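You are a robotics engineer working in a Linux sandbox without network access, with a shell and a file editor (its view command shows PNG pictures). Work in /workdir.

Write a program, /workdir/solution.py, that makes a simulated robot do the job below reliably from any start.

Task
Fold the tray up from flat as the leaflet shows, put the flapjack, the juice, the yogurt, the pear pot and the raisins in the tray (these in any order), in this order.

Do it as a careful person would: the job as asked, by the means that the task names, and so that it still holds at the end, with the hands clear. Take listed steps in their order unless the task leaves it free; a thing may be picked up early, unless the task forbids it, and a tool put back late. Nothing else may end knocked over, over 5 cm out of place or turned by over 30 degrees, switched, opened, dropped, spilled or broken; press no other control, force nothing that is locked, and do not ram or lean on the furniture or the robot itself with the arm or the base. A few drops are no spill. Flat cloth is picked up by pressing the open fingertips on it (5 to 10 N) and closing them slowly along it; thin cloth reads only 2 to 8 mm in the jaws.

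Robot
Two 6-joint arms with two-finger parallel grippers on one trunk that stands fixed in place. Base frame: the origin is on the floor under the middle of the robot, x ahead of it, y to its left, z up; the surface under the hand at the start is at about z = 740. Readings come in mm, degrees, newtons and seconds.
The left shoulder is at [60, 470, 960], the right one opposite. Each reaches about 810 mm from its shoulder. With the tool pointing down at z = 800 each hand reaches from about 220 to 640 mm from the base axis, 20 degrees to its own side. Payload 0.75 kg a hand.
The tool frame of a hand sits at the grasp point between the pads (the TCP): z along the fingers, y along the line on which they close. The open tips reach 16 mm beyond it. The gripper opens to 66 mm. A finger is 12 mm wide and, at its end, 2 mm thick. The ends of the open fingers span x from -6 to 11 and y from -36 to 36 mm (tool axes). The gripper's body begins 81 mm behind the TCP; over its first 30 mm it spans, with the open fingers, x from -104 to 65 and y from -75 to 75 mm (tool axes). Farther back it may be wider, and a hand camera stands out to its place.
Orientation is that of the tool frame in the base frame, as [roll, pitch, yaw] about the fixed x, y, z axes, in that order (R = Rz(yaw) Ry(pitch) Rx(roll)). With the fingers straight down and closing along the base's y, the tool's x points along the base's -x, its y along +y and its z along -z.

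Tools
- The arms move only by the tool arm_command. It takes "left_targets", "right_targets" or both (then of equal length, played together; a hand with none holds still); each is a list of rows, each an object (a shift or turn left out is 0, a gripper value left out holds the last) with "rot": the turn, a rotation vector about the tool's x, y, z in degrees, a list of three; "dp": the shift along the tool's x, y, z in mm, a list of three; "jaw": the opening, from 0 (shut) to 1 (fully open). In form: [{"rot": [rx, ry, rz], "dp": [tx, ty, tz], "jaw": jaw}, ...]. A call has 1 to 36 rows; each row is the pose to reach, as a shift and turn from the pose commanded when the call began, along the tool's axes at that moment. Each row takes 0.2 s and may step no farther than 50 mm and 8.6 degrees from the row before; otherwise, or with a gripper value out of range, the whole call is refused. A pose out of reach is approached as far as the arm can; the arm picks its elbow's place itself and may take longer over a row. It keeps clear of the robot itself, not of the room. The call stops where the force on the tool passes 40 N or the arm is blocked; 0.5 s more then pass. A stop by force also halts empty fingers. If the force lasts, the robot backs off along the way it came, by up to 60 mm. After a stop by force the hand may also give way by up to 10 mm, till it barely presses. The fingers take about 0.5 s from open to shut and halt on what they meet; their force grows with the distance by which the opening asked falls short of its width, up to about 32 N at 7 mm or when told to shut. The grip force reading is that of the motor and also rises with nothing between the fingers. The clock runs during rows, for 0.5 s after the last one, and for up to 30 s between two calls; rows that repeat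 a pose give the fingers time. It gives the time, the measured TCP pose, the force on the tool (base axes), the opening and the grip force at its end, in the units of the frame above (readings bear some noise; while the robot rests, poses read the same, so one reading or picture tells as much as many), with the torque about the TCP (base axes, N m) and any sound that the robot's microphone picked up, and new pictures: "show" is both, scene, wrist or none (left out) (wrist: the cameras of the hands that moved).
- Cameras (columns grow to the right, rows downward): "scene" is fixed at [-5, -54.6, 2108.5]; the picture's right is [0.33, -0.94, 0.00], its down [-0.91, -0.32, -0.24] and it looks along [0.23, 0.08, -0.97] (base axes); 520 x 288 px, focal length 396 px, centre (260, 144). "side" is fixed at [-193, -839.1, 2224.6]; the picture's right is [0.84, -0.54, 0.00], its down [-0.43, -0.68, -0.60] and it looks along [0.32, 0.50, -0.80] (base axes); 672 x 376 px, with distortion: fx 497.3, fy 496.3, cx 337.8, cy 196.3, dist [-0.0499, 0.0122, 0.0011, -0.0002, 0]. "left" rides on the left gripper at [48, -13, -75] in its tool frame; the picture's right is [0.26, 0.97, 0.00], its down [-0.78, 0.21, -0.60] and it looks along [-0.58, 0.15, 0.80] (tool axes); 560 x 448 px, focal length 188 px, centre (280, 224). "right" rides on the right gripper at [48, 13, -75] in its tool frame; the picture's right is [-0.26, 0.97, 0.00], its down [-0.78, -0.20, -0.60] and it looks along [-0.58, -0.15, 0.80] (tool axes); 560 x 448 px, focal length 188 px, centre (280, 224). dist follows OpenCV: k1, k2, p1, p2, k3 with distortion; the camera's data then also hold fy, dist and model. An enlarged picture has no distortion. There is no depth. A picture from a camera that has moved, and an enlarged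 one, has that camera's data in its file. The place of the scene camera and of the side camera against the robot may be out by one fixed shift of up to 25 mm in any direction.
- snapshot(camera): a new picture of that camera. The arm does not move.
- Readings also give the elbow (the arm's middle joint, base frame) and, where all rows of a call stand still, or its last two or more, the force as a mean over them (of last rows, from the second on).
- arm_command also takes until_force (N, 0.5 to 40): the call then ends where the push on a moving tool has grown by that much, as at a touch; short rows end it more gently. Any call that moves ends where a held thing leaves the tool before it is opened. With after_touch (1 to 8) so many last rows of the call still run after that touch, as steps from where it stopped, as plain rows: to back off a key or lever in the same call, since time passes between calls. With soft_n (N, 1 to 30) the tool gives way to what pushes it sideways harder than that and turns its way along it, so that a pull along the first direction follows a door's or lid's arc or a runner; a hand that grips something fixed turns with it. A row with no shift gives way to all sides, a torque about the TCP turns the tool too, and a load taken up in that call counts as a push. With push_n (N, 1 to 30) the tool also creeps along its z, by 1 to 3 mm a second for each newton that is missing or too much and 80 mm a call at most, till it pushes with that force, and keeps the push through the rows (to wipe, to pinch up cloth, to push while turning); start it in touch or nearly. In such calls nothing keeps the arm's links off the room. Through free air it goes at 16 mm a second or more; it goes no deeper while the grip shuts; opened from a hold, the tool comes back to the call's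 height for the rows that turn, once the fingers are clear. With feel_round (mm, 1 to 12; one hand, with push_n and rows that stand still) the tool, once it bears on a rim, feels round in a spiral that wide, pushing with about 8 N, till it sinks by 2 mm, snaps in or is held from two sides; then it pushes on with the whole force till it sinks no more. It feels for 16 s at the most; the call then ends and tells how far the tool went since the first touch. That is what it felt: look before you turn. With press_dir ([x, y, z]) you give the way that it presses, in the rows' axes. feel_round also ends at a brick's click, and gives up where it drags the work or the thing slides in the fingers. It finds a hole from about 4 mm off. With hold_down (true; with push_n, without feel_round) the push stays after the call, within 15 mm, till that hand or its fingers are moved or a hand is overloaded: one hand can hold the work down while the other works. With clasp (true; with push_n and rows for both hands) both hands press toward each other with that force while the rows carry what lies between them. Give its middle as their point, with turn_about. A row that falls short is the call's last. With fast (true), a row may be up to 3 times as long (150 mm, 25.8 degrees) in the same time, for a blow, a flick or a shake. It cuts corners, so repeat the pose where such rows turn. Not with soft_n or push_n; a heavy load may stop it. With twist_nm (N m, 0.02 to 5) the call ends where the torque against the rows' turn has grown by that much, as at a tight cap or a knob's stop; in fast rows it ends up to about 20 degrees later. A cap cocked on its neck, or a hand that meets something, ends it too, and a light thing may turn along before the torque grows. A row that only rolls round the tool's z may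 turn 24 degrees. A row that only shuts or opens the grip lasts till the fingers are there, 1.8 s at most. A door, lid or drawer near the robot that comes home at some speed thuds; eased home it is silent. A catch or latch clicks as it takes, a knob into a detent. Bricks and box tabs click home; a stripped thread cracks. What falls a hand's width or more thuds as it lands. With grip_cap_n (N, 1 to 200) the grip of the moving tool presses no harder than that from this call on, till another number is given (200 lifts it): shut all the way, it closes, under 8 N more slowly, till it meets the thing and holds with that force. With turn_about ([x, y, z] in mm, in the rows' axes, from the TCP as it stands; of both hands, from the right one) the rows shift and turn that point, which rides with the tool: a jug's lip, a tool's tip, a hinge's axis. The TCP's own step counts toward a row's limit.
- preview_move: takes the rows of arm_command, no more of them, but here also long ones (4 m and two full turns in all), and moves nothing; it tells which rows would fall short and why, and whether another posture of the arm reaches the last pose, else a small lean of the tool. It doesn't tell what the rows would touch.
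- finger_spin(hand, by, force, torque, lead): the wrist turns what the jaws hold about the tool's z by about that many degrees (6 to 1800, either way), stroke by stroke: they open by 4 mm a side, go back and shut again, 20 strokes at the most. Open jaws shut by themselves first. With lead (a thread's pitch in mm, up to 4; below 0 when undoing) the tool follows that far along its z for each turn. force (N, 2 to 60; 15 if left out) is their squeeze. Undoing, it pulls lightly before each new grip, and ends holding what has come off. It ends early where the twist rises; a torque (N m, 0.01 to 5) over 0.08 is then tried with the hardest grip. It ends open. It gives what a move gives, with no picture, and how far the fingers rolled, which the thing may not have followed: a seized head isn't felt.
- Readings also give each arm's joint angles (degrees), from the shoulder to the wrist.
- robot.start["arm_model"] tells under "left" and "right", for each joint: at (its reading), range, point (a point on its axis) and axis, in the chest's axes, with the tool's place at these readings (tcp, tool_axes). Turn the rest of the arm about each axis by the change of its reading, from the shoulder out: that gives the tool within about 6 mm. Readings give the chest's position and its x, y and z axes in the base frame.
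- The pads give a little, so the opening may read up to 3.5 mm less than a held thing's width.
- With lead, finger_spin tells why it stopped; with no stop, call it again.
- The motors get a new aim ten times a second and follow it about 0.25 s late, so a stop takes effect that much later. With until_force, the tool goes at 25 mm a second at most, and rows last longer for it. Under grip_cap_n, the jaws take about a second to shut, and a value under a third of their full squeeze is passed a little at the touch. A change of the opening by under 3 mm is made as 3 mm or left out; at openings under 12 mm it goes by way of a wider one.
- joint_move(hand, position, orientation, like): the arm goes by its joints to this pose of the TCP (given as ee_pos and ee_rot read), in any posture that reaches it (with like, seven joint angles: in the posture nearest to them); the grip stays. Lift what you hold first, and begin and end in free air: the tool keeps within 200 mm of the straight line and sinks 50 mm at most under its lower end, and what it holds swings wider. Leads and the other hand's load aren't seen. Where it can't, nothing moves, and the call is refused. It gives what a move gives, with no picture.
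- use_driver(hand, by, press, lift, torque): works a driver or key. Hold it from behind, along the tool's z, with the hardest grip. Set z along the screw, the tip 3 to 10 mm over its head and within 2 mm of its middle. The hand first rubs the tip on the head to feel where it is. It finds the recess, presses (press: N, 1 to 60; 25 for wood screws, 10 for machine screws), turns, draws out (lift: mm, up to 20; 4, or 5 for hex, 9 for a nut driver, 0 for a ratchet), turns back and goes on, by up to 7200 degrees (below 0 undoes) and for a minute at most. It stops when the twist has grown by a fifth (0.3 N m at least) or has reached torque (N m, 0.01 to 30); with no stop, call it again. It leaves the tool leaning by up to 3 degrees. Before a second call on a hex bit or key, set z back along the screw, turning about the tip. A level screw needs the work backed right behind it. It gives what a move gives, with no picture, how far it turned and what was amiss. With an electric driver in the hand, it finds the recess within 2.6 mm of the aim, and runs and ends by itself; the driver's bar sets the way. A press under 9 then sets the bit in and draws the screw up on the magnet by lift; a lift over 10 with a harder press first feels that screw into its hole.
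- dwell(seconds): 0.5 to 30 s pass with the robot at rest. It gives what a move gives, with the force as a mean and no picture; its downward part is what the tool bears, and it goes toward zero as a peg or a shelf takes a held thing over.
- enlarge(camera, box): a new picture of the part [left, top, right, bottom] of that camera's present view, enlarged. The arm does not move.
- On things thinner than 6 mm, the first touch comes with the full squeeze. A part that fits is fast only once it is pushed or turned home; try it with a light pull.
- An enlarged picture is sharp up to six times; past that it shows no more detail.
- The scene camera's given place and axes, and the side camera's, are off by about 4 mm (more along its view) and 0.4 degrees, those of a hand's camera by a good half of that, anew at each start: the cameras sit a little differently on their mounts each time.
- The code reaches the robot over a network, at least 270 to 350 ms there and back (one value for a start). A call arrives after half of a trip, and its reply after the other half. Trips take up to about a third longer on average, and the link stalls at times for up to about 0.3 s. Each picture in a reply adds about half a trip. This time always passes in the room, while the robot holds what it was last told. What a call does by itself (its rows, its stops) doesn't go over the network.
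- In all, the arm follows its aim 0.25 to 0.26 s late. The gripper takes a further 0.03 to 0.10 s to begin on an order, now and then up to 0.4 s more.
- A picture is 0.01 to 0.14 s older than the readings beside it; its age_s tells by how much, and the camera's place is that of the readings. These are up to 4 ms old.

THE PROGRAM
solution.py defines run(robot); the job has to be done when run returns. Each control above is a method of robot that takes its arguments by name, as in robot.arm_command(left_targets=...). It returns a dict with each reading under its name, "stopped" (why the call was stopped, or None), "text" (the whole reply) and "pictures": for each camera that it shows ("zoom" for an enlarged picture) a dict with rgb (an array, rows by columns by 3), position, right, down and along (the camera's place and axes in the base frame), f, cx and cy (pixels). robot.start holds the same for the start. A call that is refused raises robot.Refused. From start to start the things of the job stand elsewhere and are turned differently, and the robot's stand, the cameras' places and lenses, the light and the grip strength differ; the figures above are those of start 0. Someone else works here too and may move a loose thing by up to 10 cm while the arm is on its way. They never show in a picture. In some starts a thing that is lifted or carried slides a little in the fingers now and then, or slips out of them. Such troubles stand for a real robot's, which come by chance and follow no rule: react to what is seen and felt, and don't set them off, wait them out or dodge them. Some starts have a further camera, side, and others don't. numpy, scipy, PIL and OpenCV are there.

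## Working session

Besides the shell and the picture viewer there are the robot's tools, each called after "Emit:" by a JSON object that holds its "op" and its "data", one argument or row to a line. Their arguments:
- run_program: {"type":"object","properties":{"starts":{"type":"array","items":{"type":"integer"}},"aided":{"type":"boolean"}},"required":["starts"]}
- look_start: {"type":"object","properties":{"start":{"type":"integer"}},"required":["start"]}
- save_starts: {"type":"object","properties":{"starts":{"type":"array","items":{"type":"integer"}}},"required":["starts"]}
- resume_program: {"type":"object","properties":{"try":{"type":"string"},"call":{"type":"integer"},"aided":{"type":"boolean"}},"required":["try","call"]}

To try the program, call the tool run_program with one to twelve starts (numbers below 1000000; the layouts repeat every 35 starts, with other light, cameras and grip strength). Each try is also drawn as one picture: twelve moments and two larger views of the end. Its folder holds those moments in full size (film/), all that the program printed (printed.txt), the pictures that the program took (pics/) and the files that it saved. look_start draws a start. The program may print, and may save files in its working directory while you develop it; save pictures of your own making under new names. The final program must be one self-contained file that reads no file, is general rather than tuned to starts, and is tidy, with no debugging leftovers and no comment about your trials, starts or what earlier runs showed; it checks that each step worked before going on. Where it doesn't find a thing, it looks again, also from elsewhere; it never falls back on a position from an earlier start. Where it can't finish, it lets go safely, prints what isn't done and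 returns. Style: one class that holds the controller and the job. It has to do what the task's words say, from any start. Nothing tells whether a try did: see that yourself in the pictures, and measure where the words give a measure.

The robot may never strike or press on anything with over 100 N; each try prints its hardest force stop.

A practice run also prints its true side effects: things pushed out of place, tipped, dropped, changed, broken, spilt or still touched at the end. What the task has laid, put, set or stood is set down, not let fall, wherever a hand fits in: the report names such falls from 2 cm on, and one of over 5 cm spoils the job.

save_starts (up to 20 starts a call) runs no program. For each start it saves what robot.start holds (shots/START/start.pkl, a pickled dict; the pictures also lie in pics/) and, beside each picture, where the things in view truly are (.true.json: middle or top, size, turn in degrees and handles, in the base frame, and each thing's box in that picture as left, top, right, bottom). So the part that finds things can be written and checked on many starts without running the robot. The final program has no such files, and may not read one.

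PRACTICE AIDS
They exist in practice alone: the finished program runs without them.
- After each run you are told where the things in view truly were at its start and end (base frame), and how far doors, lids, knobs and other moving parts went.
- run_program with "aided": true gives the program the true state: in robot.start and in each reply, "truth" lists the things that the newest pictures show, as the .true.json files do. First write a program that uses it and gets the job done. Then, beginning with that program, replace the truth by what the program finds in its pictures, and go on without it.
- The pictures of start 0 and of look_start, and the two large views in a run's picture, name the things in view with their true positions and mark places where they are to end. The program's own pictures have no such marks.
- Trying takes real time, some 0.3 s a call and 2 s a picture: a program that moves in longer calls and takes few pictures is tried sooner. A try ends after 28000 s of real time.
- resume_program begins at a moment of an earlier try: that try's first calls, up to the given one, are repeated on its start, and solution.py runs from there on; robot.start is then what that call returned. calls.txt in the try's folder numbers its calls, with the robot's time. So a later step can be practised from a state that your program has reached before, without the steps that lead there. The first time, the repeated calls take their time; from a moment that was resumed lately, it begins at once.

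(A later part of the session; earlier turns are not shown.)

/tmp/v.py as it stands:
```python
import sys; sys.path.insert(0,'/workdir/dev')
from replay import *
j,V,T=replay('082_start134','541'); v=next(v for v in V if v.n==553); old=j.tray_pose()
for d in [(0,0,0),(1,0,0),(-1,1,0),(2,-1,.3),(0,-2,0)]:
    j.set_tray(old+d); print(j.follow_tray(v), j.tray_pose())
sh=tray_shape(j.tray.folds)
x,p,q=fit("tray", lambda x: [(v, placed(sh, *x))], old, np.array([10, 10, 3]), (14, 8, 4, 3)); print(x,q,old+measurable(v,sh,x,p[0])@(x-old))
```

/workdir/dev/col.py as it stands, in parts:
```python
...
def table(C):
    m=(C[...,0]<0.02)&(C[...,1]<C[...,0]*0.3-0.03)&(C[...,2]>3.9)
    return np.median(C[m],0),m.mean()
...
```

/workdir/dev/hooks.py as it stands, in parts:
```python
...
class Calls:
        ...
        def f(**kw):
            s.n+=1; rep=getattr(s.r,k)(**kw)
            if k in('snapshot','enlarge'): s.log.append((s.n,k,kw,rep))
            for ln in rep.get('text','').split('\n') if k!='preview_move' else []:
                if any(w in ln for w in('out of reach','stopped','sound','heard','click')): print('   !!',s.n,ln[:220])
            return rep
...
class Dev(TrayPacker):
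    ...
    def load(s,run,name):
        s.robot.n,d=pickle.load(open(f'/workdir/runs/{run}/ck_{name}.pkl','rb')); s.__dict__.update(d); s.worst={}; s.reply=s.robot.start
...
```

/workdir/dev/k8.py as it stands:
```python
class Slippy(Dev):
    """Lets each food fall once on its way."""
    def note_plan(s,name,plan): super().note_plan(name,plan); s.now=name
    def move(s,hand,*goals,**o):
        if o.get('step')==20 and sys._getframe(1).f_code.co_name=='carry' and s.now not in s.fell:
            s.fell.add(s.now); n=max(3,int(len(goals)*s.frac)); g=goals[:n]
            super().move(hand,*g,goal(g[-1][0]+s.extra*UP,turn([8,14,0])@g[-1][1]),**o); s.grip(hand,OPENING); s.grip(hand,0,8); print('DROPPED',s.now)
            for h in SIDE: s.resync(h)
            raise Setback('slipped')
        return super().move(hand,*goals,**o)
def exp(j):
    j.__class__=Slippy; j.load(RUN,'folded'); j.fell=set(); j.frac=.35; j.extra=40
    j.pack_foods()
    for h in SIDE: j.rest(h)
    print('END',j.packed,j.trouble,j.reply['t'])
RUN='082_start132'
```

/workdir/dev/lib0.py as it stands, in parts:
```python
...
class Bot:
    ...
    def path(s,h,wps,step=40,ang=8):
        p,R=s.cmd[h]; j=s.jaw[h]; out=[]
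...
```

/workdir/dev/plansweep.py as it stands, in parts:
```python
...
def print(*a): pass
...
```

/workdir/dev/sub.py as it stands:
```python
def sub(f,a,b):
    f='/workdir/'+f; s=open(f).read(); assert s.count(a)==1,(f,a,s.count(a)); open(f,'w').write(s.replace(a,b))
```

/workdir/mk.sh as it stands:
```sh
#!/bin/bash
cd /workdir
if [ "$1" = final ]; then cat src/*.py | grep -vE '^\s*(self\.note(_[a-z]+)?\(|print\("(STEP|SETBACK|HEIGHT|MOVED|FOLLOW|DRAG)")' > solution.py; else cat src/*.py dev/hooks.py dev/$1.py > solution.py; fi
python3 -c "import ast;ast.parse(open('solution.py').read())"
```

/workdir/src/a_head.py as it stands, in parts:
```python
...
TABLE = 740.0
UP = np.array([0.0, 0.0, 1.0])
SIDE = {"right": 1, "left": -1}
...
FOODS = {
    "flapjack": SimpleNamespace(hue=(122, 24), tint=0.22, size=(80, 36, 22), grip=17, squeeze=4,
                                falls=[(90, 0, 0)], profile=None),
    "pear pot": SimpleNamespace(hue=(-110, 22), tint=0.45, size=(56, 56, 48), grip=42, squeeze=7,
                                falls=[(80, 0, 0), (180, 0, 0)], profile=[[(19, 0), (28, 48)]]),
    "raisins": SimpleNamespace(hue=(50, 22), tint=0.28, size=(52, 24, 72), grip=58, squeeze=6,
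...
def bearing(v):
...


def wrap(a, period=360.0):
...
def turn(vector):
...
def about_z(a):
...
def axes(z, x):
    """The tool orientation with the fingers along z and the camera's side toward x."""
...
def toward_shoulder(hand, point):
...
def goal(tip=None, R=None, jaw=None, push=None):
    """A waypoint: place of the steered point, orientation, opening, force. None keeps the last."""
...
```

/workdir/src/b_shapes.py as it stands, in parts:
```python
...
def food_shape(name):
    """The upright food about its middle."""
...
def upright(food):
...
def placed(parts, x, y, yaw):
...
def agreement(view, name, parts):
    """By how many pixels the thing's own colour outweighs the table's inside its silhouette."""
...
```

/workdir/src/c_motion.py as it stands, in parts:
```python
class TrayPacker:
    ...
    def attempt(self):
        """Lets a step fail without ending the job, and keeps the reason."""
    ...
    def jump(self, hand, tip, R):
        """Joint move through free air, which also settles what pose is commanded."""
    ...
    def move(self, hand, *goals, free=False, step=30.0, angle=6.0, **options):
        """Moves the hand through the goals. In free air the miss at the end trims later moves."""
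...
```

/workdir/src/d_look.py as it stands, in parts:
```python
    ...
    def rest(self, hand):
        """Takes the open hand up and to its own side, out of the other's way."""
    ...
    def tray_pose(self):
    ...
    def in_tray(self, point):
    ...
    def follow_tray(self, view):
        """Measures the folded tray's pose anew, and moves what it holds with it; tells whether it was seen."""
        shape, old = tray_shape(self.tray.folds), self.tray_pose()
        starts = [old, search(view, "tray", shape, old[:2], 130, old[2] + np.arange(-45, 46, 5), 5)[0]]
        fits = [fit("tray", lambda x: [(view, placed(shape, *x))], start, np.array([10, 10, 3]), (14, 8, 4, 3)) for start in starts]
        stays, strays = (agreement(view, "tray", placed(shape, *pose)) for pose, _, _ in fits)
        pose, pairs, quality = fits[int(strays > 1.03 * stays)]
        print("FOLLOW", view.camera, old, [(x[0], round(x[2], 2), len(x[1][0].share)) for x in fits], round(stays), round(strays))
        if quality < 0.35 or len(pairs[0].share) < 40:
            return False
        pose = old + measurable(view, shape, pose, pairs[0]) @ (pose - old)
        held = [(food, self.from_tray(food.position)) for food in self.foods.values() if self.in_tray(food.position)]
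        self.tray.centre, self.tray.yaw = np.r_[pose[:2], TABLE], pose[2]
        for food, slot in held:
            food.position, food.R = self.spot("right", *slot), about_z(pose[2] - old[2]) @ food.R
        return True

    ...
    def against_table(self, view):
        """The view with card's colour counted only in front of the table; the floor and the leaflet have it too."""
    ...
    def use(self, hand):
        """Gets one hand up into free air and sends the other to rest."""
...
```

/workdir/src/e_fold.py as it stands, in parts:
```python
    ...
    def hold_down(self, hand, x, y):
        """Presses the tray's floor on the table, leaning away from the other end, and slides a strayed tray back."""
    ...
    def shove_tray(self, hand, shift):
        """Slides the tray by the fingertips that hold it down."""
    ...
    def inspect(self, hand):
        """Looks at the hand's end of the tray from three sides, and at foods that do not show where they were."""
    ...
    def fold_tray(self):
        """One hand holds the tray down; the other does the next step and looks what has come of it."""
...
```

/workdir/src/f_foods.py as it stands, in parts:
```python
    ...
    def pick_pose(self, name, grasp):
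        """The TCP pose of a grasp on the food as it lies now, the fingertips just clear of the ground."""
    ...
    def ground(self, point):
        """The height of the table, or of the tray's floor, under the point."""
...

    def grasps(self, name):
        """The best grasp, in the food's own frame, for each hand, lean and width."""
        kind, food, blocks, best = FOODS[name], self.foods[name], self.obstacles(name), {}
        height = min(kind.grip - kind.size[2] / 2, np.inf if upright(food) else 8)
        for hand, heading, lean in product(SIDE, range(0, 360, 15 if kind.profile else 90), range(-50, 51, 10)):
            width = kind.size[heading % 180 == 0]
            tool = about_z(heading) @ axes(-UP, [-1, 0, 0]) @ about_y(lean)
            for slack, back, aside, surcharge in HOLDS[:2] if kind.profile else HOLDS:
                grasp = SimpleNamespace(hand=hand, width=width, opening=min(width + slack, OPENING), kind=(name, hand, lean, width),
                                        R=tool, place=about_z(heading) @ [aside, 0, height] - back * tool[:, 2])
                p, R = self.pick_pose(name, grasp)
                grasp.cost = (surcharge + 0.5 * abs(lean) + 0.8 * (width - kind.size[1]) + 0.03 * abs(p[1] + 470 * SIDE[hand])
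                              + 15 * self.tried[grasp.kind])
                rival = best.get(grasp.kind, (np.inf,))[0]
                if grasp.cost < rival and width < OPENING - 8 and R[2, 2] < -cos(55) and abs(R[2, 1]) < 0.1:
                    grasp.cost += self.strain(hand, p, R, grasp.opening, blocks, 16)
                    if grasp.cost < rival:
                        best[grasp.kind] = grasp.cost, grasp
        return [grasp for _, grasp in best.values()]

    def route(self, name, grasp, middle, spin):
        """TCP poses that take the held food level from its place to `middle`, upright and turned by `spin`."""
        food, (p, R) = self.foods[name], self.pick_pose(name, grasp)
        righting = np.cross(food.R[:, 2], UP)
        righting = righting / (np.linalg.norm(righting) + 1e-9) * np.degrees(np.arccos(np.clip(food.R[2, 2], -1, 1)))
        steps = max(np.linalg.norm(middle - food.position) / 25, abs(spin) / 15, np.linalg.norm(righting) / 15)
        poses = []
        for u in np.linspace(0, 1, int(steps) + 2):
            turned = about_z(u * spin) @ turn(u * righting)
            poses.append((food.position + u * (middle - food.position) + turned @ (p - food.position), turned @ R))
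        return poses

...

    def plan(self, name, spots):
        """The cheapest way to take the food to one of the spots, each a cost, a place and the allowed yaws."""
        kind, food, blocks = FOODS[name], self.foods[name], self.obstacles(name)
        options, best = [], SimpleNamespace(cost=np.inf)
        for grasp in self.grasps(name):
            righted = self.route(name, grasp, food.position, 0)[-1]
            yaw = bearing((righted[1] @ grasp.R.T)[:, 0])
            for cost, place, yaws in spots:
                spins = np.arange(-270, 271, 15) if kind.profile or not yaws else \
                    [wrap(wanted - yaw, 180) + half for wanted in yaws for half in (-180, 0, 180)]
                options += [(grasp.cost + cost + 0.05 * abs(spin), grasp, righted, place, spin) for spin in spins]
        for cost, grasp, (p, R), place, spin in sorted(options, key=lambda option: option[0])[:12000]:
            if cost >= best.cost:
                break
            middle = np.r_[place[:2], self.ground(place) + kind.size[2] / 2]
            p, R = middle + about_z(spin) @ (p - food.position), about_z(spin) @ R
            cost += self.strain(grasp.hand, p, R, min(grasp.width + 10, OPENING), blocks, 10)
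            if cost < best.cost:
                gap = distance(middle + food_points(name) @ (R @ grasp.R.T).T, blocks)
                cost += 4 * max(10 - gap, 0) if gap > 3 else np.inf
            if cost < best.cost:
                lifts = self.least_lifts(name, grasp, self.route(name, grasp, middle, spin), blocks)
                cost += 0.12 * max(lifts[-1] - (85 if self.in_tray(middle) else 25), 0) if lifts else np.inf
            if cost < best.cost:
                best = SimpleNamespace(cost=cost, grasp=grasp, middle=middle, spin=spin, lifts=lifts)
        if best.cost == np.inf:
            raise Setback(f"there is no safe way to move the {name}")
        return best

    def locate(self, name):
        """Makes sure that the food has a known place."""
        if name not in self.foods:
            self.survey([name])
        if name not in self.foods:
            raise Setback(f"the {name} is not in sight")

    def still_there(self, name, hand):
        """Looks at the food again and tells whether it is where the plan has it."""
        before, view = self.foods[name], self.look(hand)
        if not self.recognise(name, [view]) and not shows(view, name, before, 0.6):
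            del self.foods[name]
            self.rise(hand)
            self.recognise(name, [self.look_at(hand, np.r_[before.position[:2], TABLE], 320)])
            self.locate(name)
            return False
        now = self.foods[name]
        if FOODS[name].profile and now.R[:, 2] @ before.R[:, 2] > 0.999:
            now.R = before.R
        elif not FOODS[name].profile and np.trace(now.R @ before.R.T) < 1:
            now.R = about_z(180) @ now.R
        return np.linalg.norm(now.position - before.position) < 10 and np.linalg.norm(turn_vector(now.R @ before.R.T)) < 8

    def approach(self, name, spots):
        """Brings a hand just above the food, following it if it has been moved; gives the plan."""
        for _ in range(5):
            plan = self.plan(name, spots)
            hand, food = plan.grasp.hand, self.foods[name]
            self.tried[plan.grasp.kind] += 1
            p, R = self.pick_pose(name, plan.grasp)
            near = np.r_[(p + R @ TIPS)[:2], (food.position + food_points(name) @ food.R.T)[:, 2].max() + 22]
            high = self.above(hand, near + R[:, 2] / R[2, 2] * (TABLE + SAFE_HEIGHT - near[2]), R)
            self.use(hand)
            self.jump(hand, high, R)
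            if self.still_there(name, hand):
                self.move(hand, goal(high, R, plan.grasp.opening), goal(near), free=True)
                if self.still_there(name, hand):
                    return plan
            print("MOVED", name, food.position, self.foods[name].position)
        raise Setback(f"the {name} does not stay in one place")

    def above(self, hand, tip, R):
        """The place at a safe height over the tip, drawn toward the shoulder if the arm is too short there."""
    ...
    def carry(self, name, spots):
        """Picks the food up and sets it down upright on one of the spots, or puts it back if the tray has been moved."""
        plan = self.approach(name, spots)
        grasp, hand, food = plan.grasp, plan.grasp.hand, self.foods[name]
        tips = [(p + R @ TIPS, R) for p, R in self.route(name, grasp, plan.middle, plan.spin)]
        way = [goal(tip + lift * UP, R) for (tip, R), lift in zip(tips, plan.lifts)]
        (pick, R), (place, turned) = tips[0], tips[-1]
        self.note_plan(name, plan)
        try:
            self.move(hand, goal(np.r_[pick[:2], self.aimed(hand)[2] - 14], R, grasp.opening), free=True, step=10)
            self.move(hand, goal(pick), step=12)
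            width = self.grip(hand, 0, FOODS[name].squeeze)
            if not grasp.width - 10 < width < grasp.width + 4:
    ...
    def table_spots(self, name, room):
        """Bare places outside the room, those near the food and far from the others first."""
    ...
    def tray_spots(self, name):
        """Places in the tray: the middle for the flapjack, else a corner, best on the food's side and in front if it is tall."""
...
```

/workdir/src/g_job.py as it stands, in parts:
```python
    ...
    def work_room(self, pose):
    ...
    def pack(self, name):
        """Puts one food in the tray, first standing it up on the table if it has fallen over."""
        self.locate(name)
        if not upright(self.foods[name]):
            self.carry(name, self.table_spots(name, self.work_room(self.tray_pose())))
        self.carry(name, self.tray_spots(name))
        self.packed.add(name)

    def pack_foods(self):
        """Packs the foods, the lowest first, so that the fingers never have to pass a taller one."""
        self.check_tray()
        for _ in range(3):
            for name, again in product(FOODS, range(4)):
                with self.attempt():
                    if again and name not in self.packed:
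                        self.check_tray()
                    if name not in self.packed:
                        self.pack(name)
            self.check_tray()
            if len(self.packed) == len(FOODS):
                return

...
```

View /workdir/runs/083_start132/film.png

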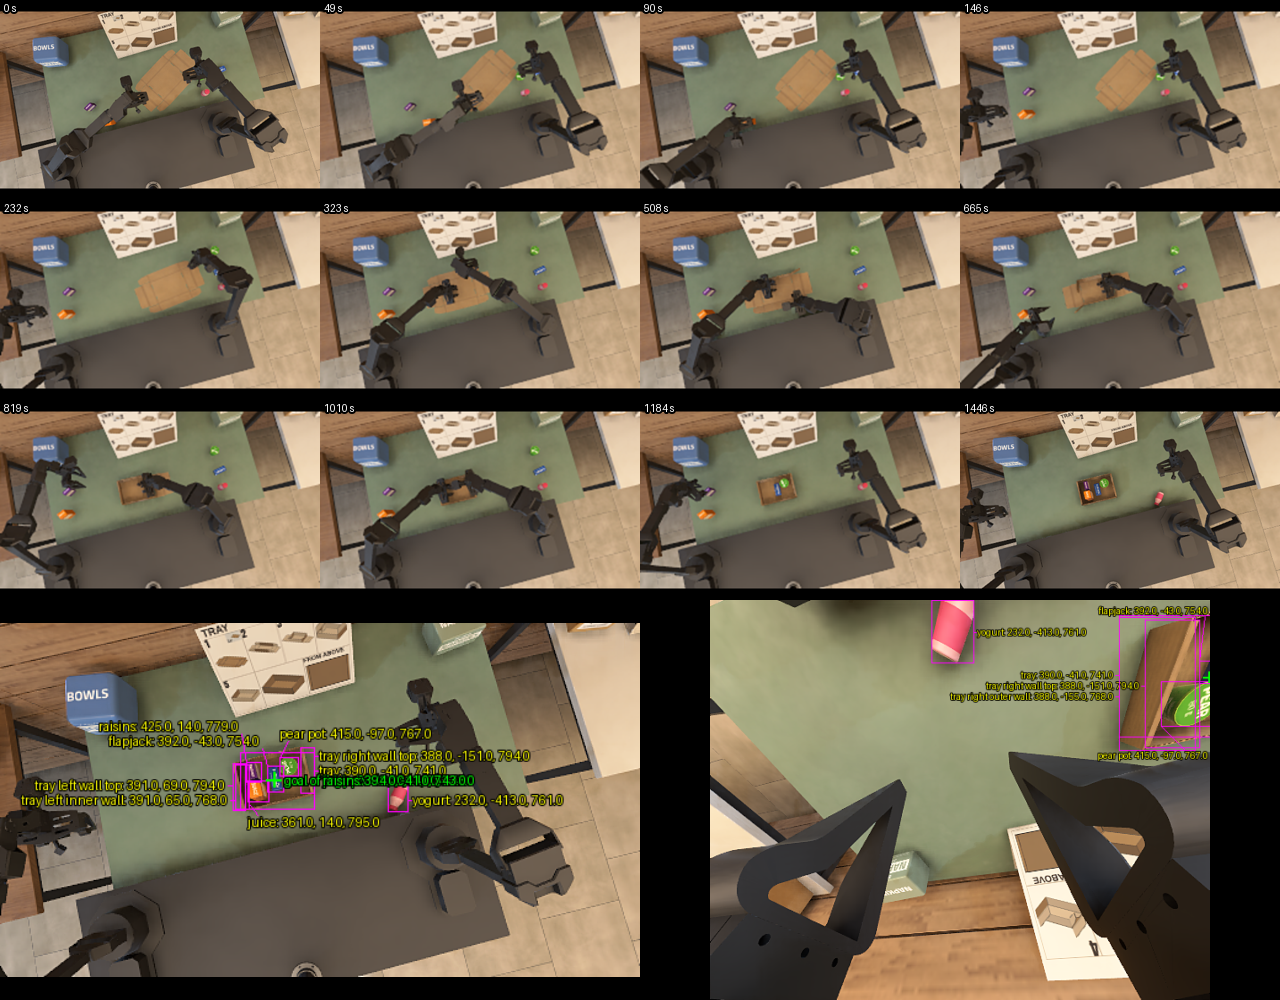

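```bash
cd /workdir && cat > dev/topple.py <<'EOF'
import sys,copy; sys.path.insert(0,'/workdir/dev')
from replay import *
n,d=pickle.load(open('/workdir/runs/082_start132/ck_folded.pkl','rb'))
j=TrayPacker.__new__(TrayPacker); j.__dict__.update(d); base=copy.deepcopy(j.foods)
name=sys.argv[1]; fall=FOODS[name].falls[int(sys.argv[2])]; tilt=turn(fall); h=-(np.vstack(food_shape(name))@tilt.T)[:,2].min()
for xy in [(260,-420),(400,-300),(420,-470),(500,-470),(330,-600)]:
    out=[]
    for yaw in range(0,360,45):
        j.foods={name:SimpleNamespace(position=np.r_[xy,TABLE+h],R=tilt)}; f=j.foods[name]
        f.R=about_z(bearing(toward_shoulder('right',f.position))+yaw-bearing(tilt[:,2]))@tilt; t=time.time()
        try: p=j.plan(name,j.table_spots(name,j.work_room(j.tray_pose()))); out.append(f'{yaw}:{p.cost:.0f}{"" if getattr(p,"stand",1) else "L"}')
        except Setback: out.append(f'{yaw}:--')
    print(name,xy,*out,round(time.time()-t,1),flush=True)
EOF
(python3 dev/topple.py yogurt 0; python3 dev/topple.py "pear pot" 0) > /tmp/a.txt & (python3 dev/topple.py juice 0;  python3 dev/topple.py flapjack 0) > /tmp/b.txt; wait; cat /tmp/a.txt /tmp/b.txt
```

```text
yogurt (260, -420) 0:-- 45:-- 90:34 135:37 180:37 225:35 270:-- 315:-- 0.1
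yogurt (400, -300) 0:-- 45:40 90:40 135:41 180:41 225:40 270:40 315:41 0.1
yogurt (420, -470) 0:-- 45:29 90:29 135:29 180:33 225:29 270:29 315:29 0.1
yogurt (500, -470) 0:-- 45:29 90:28 135:29 180:-- 225:29 270:28 315:29 0.2
yogurt (330, -600) 0:-- 45:36 90:32 135:33 180:37 225:33 270:31 315:33 0.2
pear pot (260, -420) 0:-- 45:-- 90:25 135:31 180:30 225:25 270:-- 315:-- 0.1
pear pot (400, -300) 0:-- 45:27 90:28 135:30 180:36 225:28 270:27 315:27 0.1
pear pot (420, -470) 0:-- 45:21 90:19 135:19 180:27 225:19 270:19 315:20 0.1
pear pot (500, -470) 0:-- 45:18 90:18 135:25 180:32 225:25 270:18 315:18 0.1
pear pot (330, -600) 0:-- 45:30 90:22 135:25 180:32 225:24 270:21 315:27 0.1
juice (260, -420) 0:-- 45:-- 90:41 135:45 180:45 225:43 270:-- 315:-- 0.1
juice (400, -300) 0:-- 45:48 90:48 135:49 180:48 225:49 270:48 315:48 0.1
juice (420, -470) 0:-- 45:37 90:37 135:37 180:39 225:37 270:37 315:38 0.2
juice (500, -470) 0:-- 45:37 90:36 135:38 180:134 225:38 270:36 315:37 0.1
juice (330, -600) 0:-- 45:44 90:40 135:41 180:45 225:41 270:39 315:41 0.1
flapjack (260, -420) 0:-- 45:-- 90:-- 135:-- 180:-- 225:-- 270:-- 315:-- 0.1
flapjack (400, -300) 0:-- 45:-- 90:-- 135:-- 180:-- 225:-- 270:-- 315:-- 0.1
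flapjack (420, -470) 0:-- 45:-- 90:-- 135:-- 180:-- 225:-- 270:-- 315:-- 0.1
flapjack (500, -470) 0:-- 45:-- 90:-- 135:-- 180:-- 225:-- 270:-- 315:-- 0.1
flapjack (330, -600) 0:-- 45:-- 90:-- 135:-- 180:-- 225:-- 270:-- 315:-- 0.1
```

```bash
cd /workdir && cat > /tmp/ed.py <<'EOF'
import sys,re
sys.path.insert(0,'/workdir/dev')
from sub import sub
F='src/f_foods.py'
sub(F,'''    def route(self, name, grasp, middle, spin):
        """TCP poses that take the held food level from its place to `middle`, upright and turned by `spin`."""
        food, (p, R) = self.foods[name], self.pick_pose(name, grasp)
        righting = np.cross(food.R[:, 2], UP)
''','''    def route(self, name, grasp, middle, spin, stand):
        """TCP poses that take the held food level from its place to `middle`, turned by `spin` and, if asked, stood up."""
        food, (p, R) = self.foods[name], self.pick_pose(name, grasp)
        righting = stand * np.cross(food.R[:, 2], UP)
''')
sub(F,'    def plan(self, name, spots):','    def plan(self, name, spots, stand=True):')
sub(F,'self.route(name, grasp, food.position, 0)[-1]','self.route(name, grasp, food.position, 0, stand)[-1]')
sub(F,'''                spins = np.arange(-270, 271, 15) if kind.profile or not yaws else \\
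                    [wrap(wanted - yaw, 180) + half for wanted in yaws for half in (-180, 0, 180)]
''','''                if not stand:
                    spins = wrap(bearing(toward_shoulder(grasp.hand, place)) - bearing(food.R[:, 2]) + np.array([100, 135, 225]))
                elif yaws and not kind.profile:
                    spins = [wrap(wanted - yaw, 180) + half for wanted in yaws for half in (-180, 0, 180)]
                else:
                    spins = np.arange(-270, 271, 15)
''')
sub(F,'self.ground(place) + kind.size[2] / 2]','self.ground(place) + (kind.size[2] / 2 if stand else food.position[2] - TABLE)]')
sub(F,'self.route(name, grasp, middle, spin), blocks)','self.route(name, grasp, middle, spin, stand), blocks)')
sub(F,'spin=spin, lifts=lifts)','spin=spin, stand=stand, lifts=lifts)')
sub(F,'self.route(name, grasp, plan.middle, plan.spin)]','self.route(name, grasp, plan.middle, plan.spin, plan.stand)]')
sub(F,'''    def locate(self, name):''','''    def plan_righting(self, name):
        """A way to stand a toppled food on the table, or else to lay it crosswise to the arm, where there will be one."""
        spots = self.table_spots(name, self.work_room(self.tray_pose()))
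        with self.attempt():
            return self.plan(name, spots)
        return self.plan(name, spots, stand=False)

    def locate(self, name):''')
sub(F,'            plan = self.plan(name, spots)\n','            plan = self.plan(name, spots) if upright(self.foods[name]) else self.plan_righting(name)\n')
sub(F,'''        """Picks the food up and sets it down upright on one of the spots, or puts it back if the tray has been moved."""''',
'''        """Picks the food up and stands it on one of the spots.

        It is put back if the tray has been moved meanwhile, and a toppled one is only stood up on the table.
        """''')
G='src/g_job.py'
sub(G,'''        """Puts one food in the tray, first standing it up on the table if it has fallen over."""
        self.locate(name)
        if not upright(self.foods[name]):
            self.carry(name, self.table_spots(name, self.work_room(self.tray_pose())))
        self.carry(name, self.tray_spots(name))
        self.packed.add(name)
''','''        self.locate(name)
        self.carry(name, self.tray_spots(name))
        if self.in_tray(self.foods[name].position):
            self.packed.add(name)
''')
sub(G,'product(FOODS, range(4))','product(FOODS, range(6))')
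sub('src/d_look.py','''        stays, strays = (agreement(view, "tray", placed(shape, *pose)) for pose, _, _ in fits)''','''        stays, strays = (agreement(self.against_table(view), "tray", placed(shape, *pose)) for pose, _, _ in fits)''')
EOF
python3 /tmp/ed.py; python3 dev/topple.py yogurt 0 | grep -v SETB; python3 dev/topple.py raisins 0 | grep -v SETB;  python3 /tmp/v.py | tail -4
```

```text
yogurt (260, -420) 0:-- 45:-- 90:34 135:37 180:37 225:35 270:-- 315:-- 0.1
yogurt (400, -300) 0:-- 45:40 90:40 135:41 180:41 225:40 270:40 315:41 0.1
yogurt (420, -470) 0:-- 45:29 90:29 135:29 180:33 225:29 270:29 315:29 0.1
yogurt (500, -470) 0:-- 45:29 90:28 135:29 180:-- 225:29 270:28 315:29 0.2
yogurt (330, -600) 0:-- 45:36 90:32 135:33 180:37 225:33 270:31 315:33 0.2
raisins (260, -420) 0:-- 45:-- 90:57 135:59 180:60 225:59 270:-- 315:-- 0.1
raisins (400, -300) 0:-- 45:59 90:61 135:63 180:63 225:61 270:60 315:60 0.1
raisins (420, -470) 0:-- 45:52 90:51 135:52 180:55 225:51 270:51 315:52 0.1
raisins (500, -470) 0:-- 45:51 90:50 135:52 180:-- 225:52 270:50 315:52 0.1
raisins (330, -600) 0:-- 45:59 90:54 135:56 180:59 225:56 270:54 315:56 0.1
True [394.8 -40.3 -93. ]
FOLLOW right [392.8 -43.1 -92.7] [(array([411.7, -41.3, -92.7]), 0.61, 136), (array([303.3, -36.1, -92.4]), 0.12, 36)] 39616 36335
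True [393.1 -39.8 -91.5]
[414.4 -41.4 -92.5] 0.6703703703703704 [392.8 -40.5 -92.9]
```

```bash
cd /workdir && sed -i 's/j.plan(name,j.table_spots(name,j.work_room(j.tray_pose())))/j.plan_righting(name)/; s/j.__dict__.update(d);/j.__dict__.update(d); j.robot=SimpleNamespace(Refused=KeyError);/' dev/topple.py; python3 dev/topple.py yogurt 0 | grep -v SETB; python3 dev/topple.py juice 1 | grep -v SETB; sed -i 's/j.frac=.35; j.extra=40/j.frac=.35; j.extra=40; j.fell={"flapjack","raisins"}/; s/turn(\[8,14,0\])/turn([8,14,0] if s.now=="yogurt" else [30,0,0])/' dev/k8.py; ./mk.sh k8
```

```text
yogurt (260, -420) 0:-- 45:-- 90:34 135:37 180:37 225:35 270:-- 315:-- 0.2
yogurt (400, -300) 0:-- 45:40 90:40 135:41 180:41 225:40 270:40 315:41 0.1
yogurt (420, -470) 0:-- 45:29 90:29 135:29 180:33 225:29 270:29 315:29 0.1
yogurt (500, -470) 0:-- 45:29 90:28 135:29 180:-- 225:29 270:28 315:29 0.2
yogurt (330, -600) 0:-- 45:36 90:32 135:33 180:37 225:33 270:31 315:33 0.2
juice (260, -420) 0:-- 45:-- 90:33 135:37 180:37 225:32 270:-- 315:-- 0.1
juice (400, -300) 0:-- 45:36 90:35 135:36 180:40 225:36 270:36 315:35 0.1
juice (420, -470) 0:-- 45:27 90:24 135:24 180:32 225:24 270:24 315:27 0.2
juice (500, -470) 0:-- 45:24 90:23 135:30 180:126 225:30 270:23 315:24 0.1
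juice (330, -600) 0:-- 45:36 90:27 135:30 180:37 225:29 270:26 315:33 0.1
```

Emit:
{"op": "resume_program", "data": {
  "try": "082_start132",
  "call": 510,
  "aided": true
}}

```text
start 132: the program ran to its end; ended at 1376 s after 179 calls; force stops 0; side effects: none; picture: runs/084_start132/film.png
truly, at the start (base frame, mm): tray middle [409.0, -243.0, 741.0], turned -57.0 degrees; flapjack middle [380.0, -602.0, 751.0], turned 102.0 degrees; tray inside top [413.0, -241.0, 743.0], turned -57.0 degrees; juice middle [230.0, 170.0, 792.0], turned -96.0 degrees; yogurt middle [260.0, -460.0, 783.0], turned -173.0 degrees; pear pot middle [370.0, -457.0, 764.0], turned 58.0 degrees; raisins middle [356.0, 271.0, 776.0], turned 121.0 degrees; tray left inner wall middle [301.0, -75.0, 741.0], turned to 0.0 degrees (shut 90.0, open 0.0); tray left wall top middle [317.0, -100.0, 741.0], turned to 0.0 degrees (shut 90.0, open 0.0); tray left outer wall middle [333.0, -125.0, 741.0], turned to 0.0 degrees (shut 90.0, open 0.0); tray front wall middle [323.0, -299.0, 741.0], turned to 0.0 degrees (shut 90.0, open 0.0); tray left back ear middle [416.0, -66.0, 741.0], turned to 0.0 degrees (shut 90.0, open 0.0); tray right front ear middle [402.0, -419.0, 741.0], turned to 0.0 degrees (shut 90.0, open 0.0); tray left front ear middle [245.0, -177.0, 741.0], turned to 0.0 degrees (shut 90.0, open 0.0); tray right outer wall middle [485.0, -360.0, 741.0], turned to 0.0 degrees (shut 90.0, open 0.0); tray right wall top middle [501.0, -385.0, 741.0], turned to 0.0 degrees (shut 90.0, open 0.0)
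truly, at the end (base frame, mm): tray middle [388.0, -42.0, 741.0], turned -91.0 degrees; flapjack middle [390.0, -42.0, 754.0], turned 180.0 degrees; tray inside top [392.0, -42.0, 743.0], turned -91.0 degrees; juice middle [357.0, 11.0, 795.0], turned 89.0 degrees; yogurt middle [358.0, -96.0, 786.0], turned 176.0 degrees; pear pot middle [422.0, -93.0, 767.0], turned 43.0 degrees; raisins middle [422.0, 10.0, 779.0], turned 88.0 degrees; tray right wall top middle [387.0, -153.0, 794.0], turned to 91.7 degrees (shut 90.0, open 0.0); tray right outer wall middle [387.0, -156.0, 768.0], turned to 89.5 degrees (shut 90.0, open 0.0); tray left wall top middle [390.0, 68.0, 794.0], turned to 91.2 degrees (shut 90.0, open 0.0); tray left outer wall middle [390.0, 71.0, 768.0], turned to 89.5 degrees (shut 90.0, open 0.0); tray left inner wall middle [390.0, 64.0, 768.0], turned to 88.0 degrees (shut 90.0, open 0.0); disposables pack middle [753.0, 421.0, 810.0], turned -99.0 degrees
truly, parts that move: tray left inner wall turns from 90 (shut) to 0 (open) degrees: 0 at the start, 0 to 88 on the way, 88 at the end; tray left wall top turns from 90 (shut) to 0 (open) degrees: 0 at the start, 0 to 91.2 on the way, 91.2 at the end; tray left outer wall turns from 90 (shut) to 0 (open) degrees: 0 at the start, 0 to 89.5 on the way, 89.5 at the end; tray front wall turns from 90 (shut) to 0 (open) degrees: 0 at the start, 0 to 89.4 on the way, 89.4 at the end; tray left back ear turns from 90 (shut) to 0 (open) degrees: 0 at the start, 0 to 89.6 on the way, 89.6 at the end; tray right front ear turns from 90 (shut) to 0 (open) degrees: 0 at the start, 0 to 89.6 on the way, 89.6 at the end; tray left front ear turns from 90 (shut) to 0 (open) degrees: 0 at the start, 0 to 89.6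 on the way, 89.6 at the end; tray right outer wall turns from 90 (shut) to 0 (open) degrees: 0 at the start, 0 to 89.5 on the way, 89.5 at the end
```

```bash
cd /workdir && grep -v "FOLLOW\| low \| down " runs/084_start132/dbg.txt | cut -c1-200
```

```text
CARRY flapjack 513
PLAN flapjack right w 36 lean 0 gcost 4 cost 28 from [ 373.6 -605.3  751. ] to [386.8 -43.4 753.8] spin 78 lift 25 85 t 1046.7
522 held    err [-0.6  1.4 -2. ] y 0.3 z 1.0 w 35.8 2.4
  seen flapjack [386.4 -43.6 751. ] -1 1.0 0.98 true [390.0, -42.0, 754.0] 180.0 0
CARRY pear pot 531
PLAN pear pot right w 56 lean 10 gcost 9 cost 18 from [ 502.2 -599.6  764. ] to [423.9 -92.8 766.8] spin -30 lift 25 85 t 1083.4
538 held    err [-0.4 -0.3 -1.2] y -0.3 z 24.6 w 51.0 8.5
DROPPED pear pot
SETBACK slipped
CARRY pear pot 547
MOVED pear pot [ 502.2 -599.6  764. ] [ 469.8 -479.8  764. ]
PLAN pear pot right w 56 lean 0 gcost 0 cost 16 from [ 470.  -479.3  764. ] to [415.6 -94.4 766.8] spin 0 lift 25 85 t 1118.4
557 held    err [-1.4  0.3 -1.8] y 0.4 z 24.2 w 50.2 7.6
  seen pear pot [419.4 -95.7 764. ] 4 1.0 0.9 true [422.0, -93.0, 767.0] 43.0 0
CARRY raisins 564
PLAN raisins left w 24 lean 10 gcost 8 cost 9 from [481.7 380.5 776. ] to [417.3   9.4 778.8] spin -33 lift 25 85 t 1148.4
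572 held    err [-0.9 -0.6 -2.6] y 1.1 z 40.0 w 23.6 7.4
  seen raisins [417.8   9.  776. ] 89 1.0 0.93 true [422.0, 10.0, 779.0] 88.0 0
CARRY yogurt 580
PLAN yogurt right w 42 lean 0 gcost 3 cost 3 from [ 262.5 -579.9  783. ] to [353.6 -99.5 785.8] spin 0 lift 25 85 t 1180.4
590 held    err [-0.1 -0.5 -0.8] y -0.5 z 30.2 w 40.6 4.5
DROPPED yogurt
SETBACK slipped
CARRY yogurt 600
MOVED yogurt [ 262.5 -579.9  783. ] [ 281.6 -461.2  783. ]
PLAN yogurt right w 42 lean 10 gcost 5 cost 6 from [ 282.7 -460.5  783. ] to [353.7 -98.9 785.8] spin -15 lift 25 85 t 1218.8
609 held    err [-0.1 -1.  -1.4] y -1.0 z 29.4 w 40.7 6.0
  seen yogurt [356.2 -99.1 783. ] 2 1.0 0.81 true [358.0, -96.0, 786.0] 176.0 0
CARRY juice 617
PLAN juice left w 38 lean 0 gcost 2 cost 3 from [341.9 416.2 792.5] to [355.5  10.9 795.3] spin -26 lift 25 85 t 1250.8
627 held    err [ 0.3 -0.9 -0.9] y 0.2 z 71.1 w 37.3 6.6
DROPPED juice
SETBACK slipped
CARRY juice 636
MOVED juice [341.9 416.2 792.5] [379.6 284.  764. ]
PLAN juice left w 38 lean 50 gcost 30 cost 39 from [381.  282.3 764. ] to [360.  460.  792.5] spin 0 lift 35 35 t 1304.9
656 held    err [ 1.8 -3.4  0.5] y 0.0 z 13.8 w 37.2 7.9
  seen juice [360.  460.  792.5] 119 1.0 0.89 true [365.0, 461.0, 792.0] 119.0 180
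CARRY juice 666
PLAN juice left w 38 lean 0 gcost 0 cost 2 from [362.1 460.2 792.5] to [355.3  10.7 795.3] spin -30 lift 25 85 t 1337.8
675 held    err [-0.3  0.3 -0.5] y 0.2 z 71.5 w 37.2 7.4
  seen juice [351.8  10.6 792.5] 88 1.0 0.89 true [357.0, 11.0, 795.0] 89.0 180
END {'yogurt', 'flapjack', 'raisins', 'juice', 'pear pot'} slipped 1375.3
```

```bash
cd /workdir && grep -n "plan" dev/topple.py | cut -c1-200; python3 dev/topple.py yogurt 0 | head -5; sed -n '/def plan(self/,/def locate/p' src/f_foods.py
```

```text
11:        try: p=j.plan_righting(name); out.append(f'{yaw}:{p.cost:.0f}{"" if getattr(p,"stand",1) else "L"}')
SETBACK there is no safe way to move the yogurt
SETBACK there is no safe way to move the yogurt
SETBACK there is no safe way to move the yogurt
SETBACK there is no safe way to move the yogurt
yogurt (260, -420) 0:-- 45:-- 90:34 135:37 180:37 225:35 270:-- 315:-- 0.2
    def plan(self, name, spots, stand=True):
        """The cheapest way to take the food to one of the spots, each a cost, a place and the allowed yaws."""
        kind, food, blocks = FOODS[name], self.foods[name], self.obstacles(name)
        options, best = [], SimpleNamespace(cost=np.inf)
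        for grasp in self.grasps(name):
            righted = self.route(name, grasp, food.position, 0, stand)[-1]
            yaw = bearing((righted[1] @ grasp.R.T)[:, 0])
            for cost, place, yaws in spots:
                if not stand:
                    spins = wrap(bearing(toward_shoulder(grasp.hand, place)) - bearing(food.R[:, 2]) + np.array([100, 135, 225]))
                elif yaws and not kind.profile:
                    spins = [wrap(wanted - yaw, 180) + half for wanted in yaws for half in (-180, 0, 180)]
                else:
                    spins = np.arange(-270, 271, 15)
                options += [(grasp.cost + cost + 0.05 * abs(spin), grasp, righted, place, spin) for spin in spins]
        for cost, grasp, (p, R), place, spin in sorted(options, key=lambda option: option[0])[:12000]:
            if cost >= best.cost:
                break
            middle = np.r_[place[:2], self.ground(place) + (kind.size[2] / 2 if stand else food.position[2] - TABLE)]
            p, R = middle + about_z(spin) @ (p - food.position), about_z(spin) @ R
            cost += self.strain(grasp.hand, p, R, min(grasp.width + 10, OPENING), blocks, 10)
            if cost < best.cost:
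                gap = distance(middle + food_points(name) @ (R @ grasp.R.T).T, blocks)
                cost += 4 * max(10 - gap, 0) if gap > 3 else np.inf
            if cost < best.cost:
                lifts = self.least_lifts(name, grasp, self.route(name, grasp, middle, spin, stand), blocks)
                cost += 0.12 * max(lifts[-1] - (85 if self.in_tray(middle) else 25), 0) if lifts else np.inf
            if cost < best.cost:
                best = SimpleNamespace(cost=cost, grasp=grasp, middle=middle, spin=spin, stand=stand, lifts=lifts)
        if best.cost == np.inf:
            raise Setback(f"there is no safe way to move the {name}")
        return best

    def plan_righting(self, name):
        """A way to stand a toppled food on the table, or else to lay it crosswise to the arm, where there will be one."""
        spots = self.table_spots(name, self.work_room(self.tray_pose()))
        with self.attempt():
            return self.plan(name, spots)
        return self.plan(name, spots, stand=False)

    def locate(self, name):Traceback (most recent call last):
  File "/workdir/dev/topple.py", line 13, in <module>
    print(name,xy,*out,round(time.time()-t,1),flush=True)
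    ~~~~~^^^^^^^^^^^^^^^^^^^^^^^^^^^^^^^^^^^^^^^^^^^^^^^^
BrokenPipeError: [Errno 32] Broken pipe
Exception ignored on flushing sys.stdout:
BrokenPipeError: [Errno 32] Broken pipe
```

```bash
cd /workdir && cat > /tmp/ed.py <<'EOF'
import sys,re
sys.path.insert(0,'/workdir/dev')
from sub import sub
F='src/f_foods.py'
sub(F,'def grasps(self, name):','def grasps(self, name, leans):')
sub(F,'15 if kind.profile else 90), range(-50, 51, 10)):','15 if kind.profile else 90), leans):')
sub(F,'for grasp in self.grasps(name):','for grasp in self.grasps(name, range(-50, 51, 10) if stand else (-120, -90, -60, 60, 90, 120)):')
EOF
python3 /tmp/ed.py; python3 dev/topple.py yogurt 0 | grep -v SETB; python3 dev/topple.py juice 1 | grep -v SETB
cat > dev/k8.py <<'EOF'
def exp(j):
    j.load('082_start132','folded')
    for name,hand in(('yogurt','right'),('raisins','left')):
        f=j.foods[name]; d=toward_shoulder(hand,f.position); R=axes(-UP,d); top=np.r_[f.position[:2],TABLE+FOODS[name].size[2]-8]
        if name=='yogurt': d=about_z(-30)@d
        j.use(hand); j.jump(hand,j.above(hand,top-55*d,R),R); j.move(hand,goal(top-55*d,R,10)); j.move(hand,goal(top+25*d),step=20); j.rest(hand)
    j.pack_foods()
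    for h in SIDE: j.rest(h)
    print('END',j.packed,j.trouble,j.reply['t'])
EOF
./mk.sh k8
```

```text
yogurt (260, -420) 0:70L 45:68L 90:34 135:37 180:37 225:35 270:80L 315:57L 0.2
yogurt (400, -300) 0:62L 45:40 90:40 135:41 180:41 225:40 270:40 315:41 0.1
yogurt (420, -470) 0:52L 45:29 90:29 135:29 180:33 225:29 270:29 315:29 0.1
yogurt (500, -470) 0:51L 45:29 90:28 135:29 180:34L 225:29 270:28 315:29 0.2
yogurt (330, -600) 0:55L 45:36 90:32 135:33 180:37 225:33 270:31 315:33 0.1
juice (260, -420) 0:70L 45:68L 90:33 135:37 180:37 225:32 270:83L 315:58L 0.1
juice (400, -300) 0:62L 45:36 90:35 135:36 180:40 225:36 270:36 315:35 0.1
juice (420, -470) 0:52L 45:27 90:24 135:24 180:32 225:24 270:24 315:27 0.1
juice (500, -470) 0:52L 45:24 90:23 135:30 180:126 225:30 270:23 315:24 0.1
juice (330, -600) 0:55L 45:36 90:27 135:30 180:37 225:29 270:26 315:33 0.1
```

Emit:
{"op": "resume_program", "data": {
  "try": "082_start132",
  "call": 510,
  "aided": true
}}

```text
start 132: the program ran to its end; ended at 1323 s after 154 calls; force stops 0; side effects: none; picture: runs/085_start132/film.png
truly, at the start (base frame, mm): tray middle [409.0, -243.0, 741.0], turned -57.0 degrees; flapjack middle [380.0, -602.0, 751.0], turned 102.0 degrees; tray inside top [413.0, -241.0, 743.0], turned -57.0 degrees; juice middle [230.0, 170.0, 792.0], turned -96.0 degrees; yogurt middle [260.0, -460.0, 783.0], turned -173.0 degrees; pear pot middle [370.0, -457.0, 764.0], turned 58.0 degrees; raisins middle [356.0, 271.0, 776.0], turned 121.0 degrees; tray left inner wall middle [301.0, -75.0, 741.0], turned to 0.0 degrees (shut 90.0, open 0.0); tray left wall top middle [317.0, -100.0, 741.0], turned to 0.0 degrees (shut 90.0, open 0.0); tray left outer wall middle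 [333.0, -125.0, 741.0], turned to 0.0 degrees (shut 90.0, open 0.0); tray front wall middle [323.0, -299.0, 741.0], turned to 0.0 degrees (shut 90.0, open 0.0); tray left back ear middle [416.0, -66.0, 741.0], turned to 0.0 degrees (shut 90.0, open 0.0); tray right front ear middle [402.0, -419.0, 741.0], turned to 0.0 degrees (shut 90.0, open 0.0); tray left front ear middle [245.0, -177.0, 741.0], turned to 0.0 degrees (shut 90.0, open 0.0); tray right outer wall middle [485.0, -360.0, 741.0], turned to 0.0 degrees (shut 90.0, open 0.0); tray right wall top middle [501.0, -385.0, 741.0], turned to 0.0 degrees (shut 90.0, open 0.0)
truly, at the end (base frame, mm): tray middle [390.0, -42.0, 741.0], turned -91.0 degrees; flapjack middle [391.0, -43.0, 754.0], turned 180.0 degrees; tray inside top [394.0, -42.0, 743.0], turned -91.0 degrees; juice middle [360.0, 16.0, 795.0], turned -90.0 degrees; yogurt middle [355.0, -96.0, 786.0], turned -162.0 degrees; pear pot middle [414.0, -98.0, 767.0], turned 11.0 degrees; raisins middle [426.0, 13.0, 779.0], turned 180.0 degrees; tray right wall top middle [388.0, -152.0, 794.0], turned to 91.7 degrees (shut 90.0, open 0.0); tray right outer wall middle [388.0, -155.0, 768.0], turned to 89.5 degrees (shut 90.0, open 0.0); tray left wall top middle [391.0, 69.0, 794.0], turned to 91.2 degrees (shut 90.0, open 0.0); tray left outer wall middle [391.0, 72.0, 768.0], turned to 89.5 degrees (shut 90.0, open 0.0); tray left inner wall middle [391.0, 65.0, 768.0], turned to 88.0 degrees (shut 90.0, open 0.0); disposables pack middle [753.0, 421.0, 810.0], turned -99.0 degrees
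truly, parts that move: tray left inner wall turns from 90 (shut) to 0 (open) degrees: 0 at the start, 0 to 88 on the way, 88 at the end; tray left wall top turns from 90 (shut) to 0 (open) degrees: 0 at the start, 0 to 91.2 on the way, 91.2 at the end; tray left outer wall turns from 90 (shut) to 0 (open) degrees: 0 at the start, 0 to 89.5 on the way, 89.5 at the end; tray front wall turns from 90 (shut) to 0 (open) degrees: 0 at the start, 0 to 89.4 on the way, 89.4 at the end; tray left back ear turns from 90 (shut) to 0 (open) degrees: 0 at the start, 0 to 89.6 on the way, 89.6 at the end; tray right front ear turns from 90 (shut) to 0 (open) degrees: 0 at the start, 0 to 89.6 on the way, 89.6 at the end; tray left front ear turns from 90 (shut) to 0 (open) degrees: 0 at the start, 0 to 89.6 on the way, 89.6 at the end; tray right outer wall turns from 90 (shut) to 0 (open) degrees: 0 at the start, 0 to 89.5 on the way, 89.5 at the end
```

```bash
cd /workdir && grep -v "FOLLOW\| low \| down " runs/085_start132/dbg.txt | cut -c1-200
```

```text
CARRY flapjack 525
PLAN flapjack right w 36 lean 0 gcost 4 cost 28 from [ 373.8 -605.1  751. ] to [386.8 -43.5 753.8] spin 78 lift 25 85 t 1067.6
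532 held    err [-2.1  0.6 -2.1] y 1.9 z 0.9 w 35.8 3.6
  seen flapjack [387.4 -44.6 751. ] -1 1.0 0.98 true [391.0, -43.0, 754.0] 180.0 0
CARRY pear pot 541
PLAN pear pot right w 56 lean 20 gcost 14 cost 19 from [ 502.1 -599.4  764. ] to [411.9 -98.6 766.8] spin -45 lift 25 85 t 1101.6
550 held    err [-0.8  1.8 -1.2] y 1.8 z 25.0 w 51.4 5.0
  seen pear pot [ 411.2 -102.   764. ] -1 1.0 0.95 true [414.0, -98.0, 767.0] 11.0 0
CARRY raisins 558
MOVED raisins [481.2 381.2 776. ] [432.5 359.8 752. ]
SETBACK there is no safe way to move the raisins
PLAN raisins left w 52 lean 120 gcost 86 cost 91 from [429.8 358.3 752. ] to [480. 360. 752.] spin 56 lift 25 25 t 1141.0
568 held    err [ 2.  -1.   0.3] y -1.9 z 6.3 w 51.6 6.0
  seen raisins [482.8 359.4 752. ] -3 0.0 0.97 true [487.0, 362.0, 752.0] 177.0 90
SETBACK the raisins does not stand where it was put
CARRY raisins 578
MOVED raisins [482.8 359.4 752. ] [482.4 361.2 752. ]
PLAN raisins left w 52 lean 50 gcost 51 cost 53 from [481.4 362.9 752. ] to [480. 380. 776.] spin 0 lift 35 35 t 1181.8
595 held    err [ 2.1 -2.4 -0.5] y 2.3 z 6.4 w 51.8 4.3
  seen raisins [480. 380. 776.] -3 1.0 0.89 true [487.0, 378.0, 776.0] 178.0 0
CARRY raisins 605
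PLAN raisins left w 24 lean 10 gcost 8 cost 8 from [481.6 377.1 776. ] to [418.7  10.6 778.8] spin 2 lift 25 85 t 1215.6
613 held    err [-2.1  0.8 -2.4] y 0.6 z 39.4 w 23.6 6.6
  seen raisins [422.9  12.3 776. ] -1 1.0 0.96 true [426.0, 13.0, 779.0] 180.0 0
CARRY yogurt 621
PLAN yogurt right w 42 lean 0 gcost 3 cost 6 from [ 256.4 -576.4  783. ] to [348.2 -96.  785.8] spin 0 lift 25 85 t 1247.4
631 held    err [-0.3 -0.1 -0.7] y -0.1 z 30.3 w 40.7 4.5
  seen yogurt [352.6 -99.2 783. ] 3 1.0 0.84 true [355.0, -96.0, 786.0] -162.0 0
CARRY juice 640
PLAN juice left w 38 lean 0 gcost 2 cost 3 from [341.5 416.5 792.5] to [357.5  11.9 795.3] spin -26 lift 25 85 t 1285.0
650 held    err [ 0.6 -0.7 -1.4] y -0.2 z 70.6 w 37.3 6.1
  seen juice [355.   15.2 792.5] 90 1.0 0.87 true [360.0, 16.0, 795.0] -90.0 0
END {'yogurt', 'flapjack', 'raisins', 'juice', 'pear pot'} the raisins does not stand where it was put 1322.9
```

```bash
cd /workdir && cat > dev/k9.py <<'EOF'
def exp(j):
    j.load('082_start134','slid')
    for h in SIDE: j.rest(h)
    j.hold_down('left',5,-20); j.inspect('right'); j.shove_tray('left',np.r_[414,-22,TABLE]-j.tray.centre); j.inspect('right')
    j.fold_tray()
    for h in SIDE: j.rest(h)
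    print('END',j.packed,j.trouble,j.reply['t'])
EOF
./mk.sh k9
```

```text
(no output)
```

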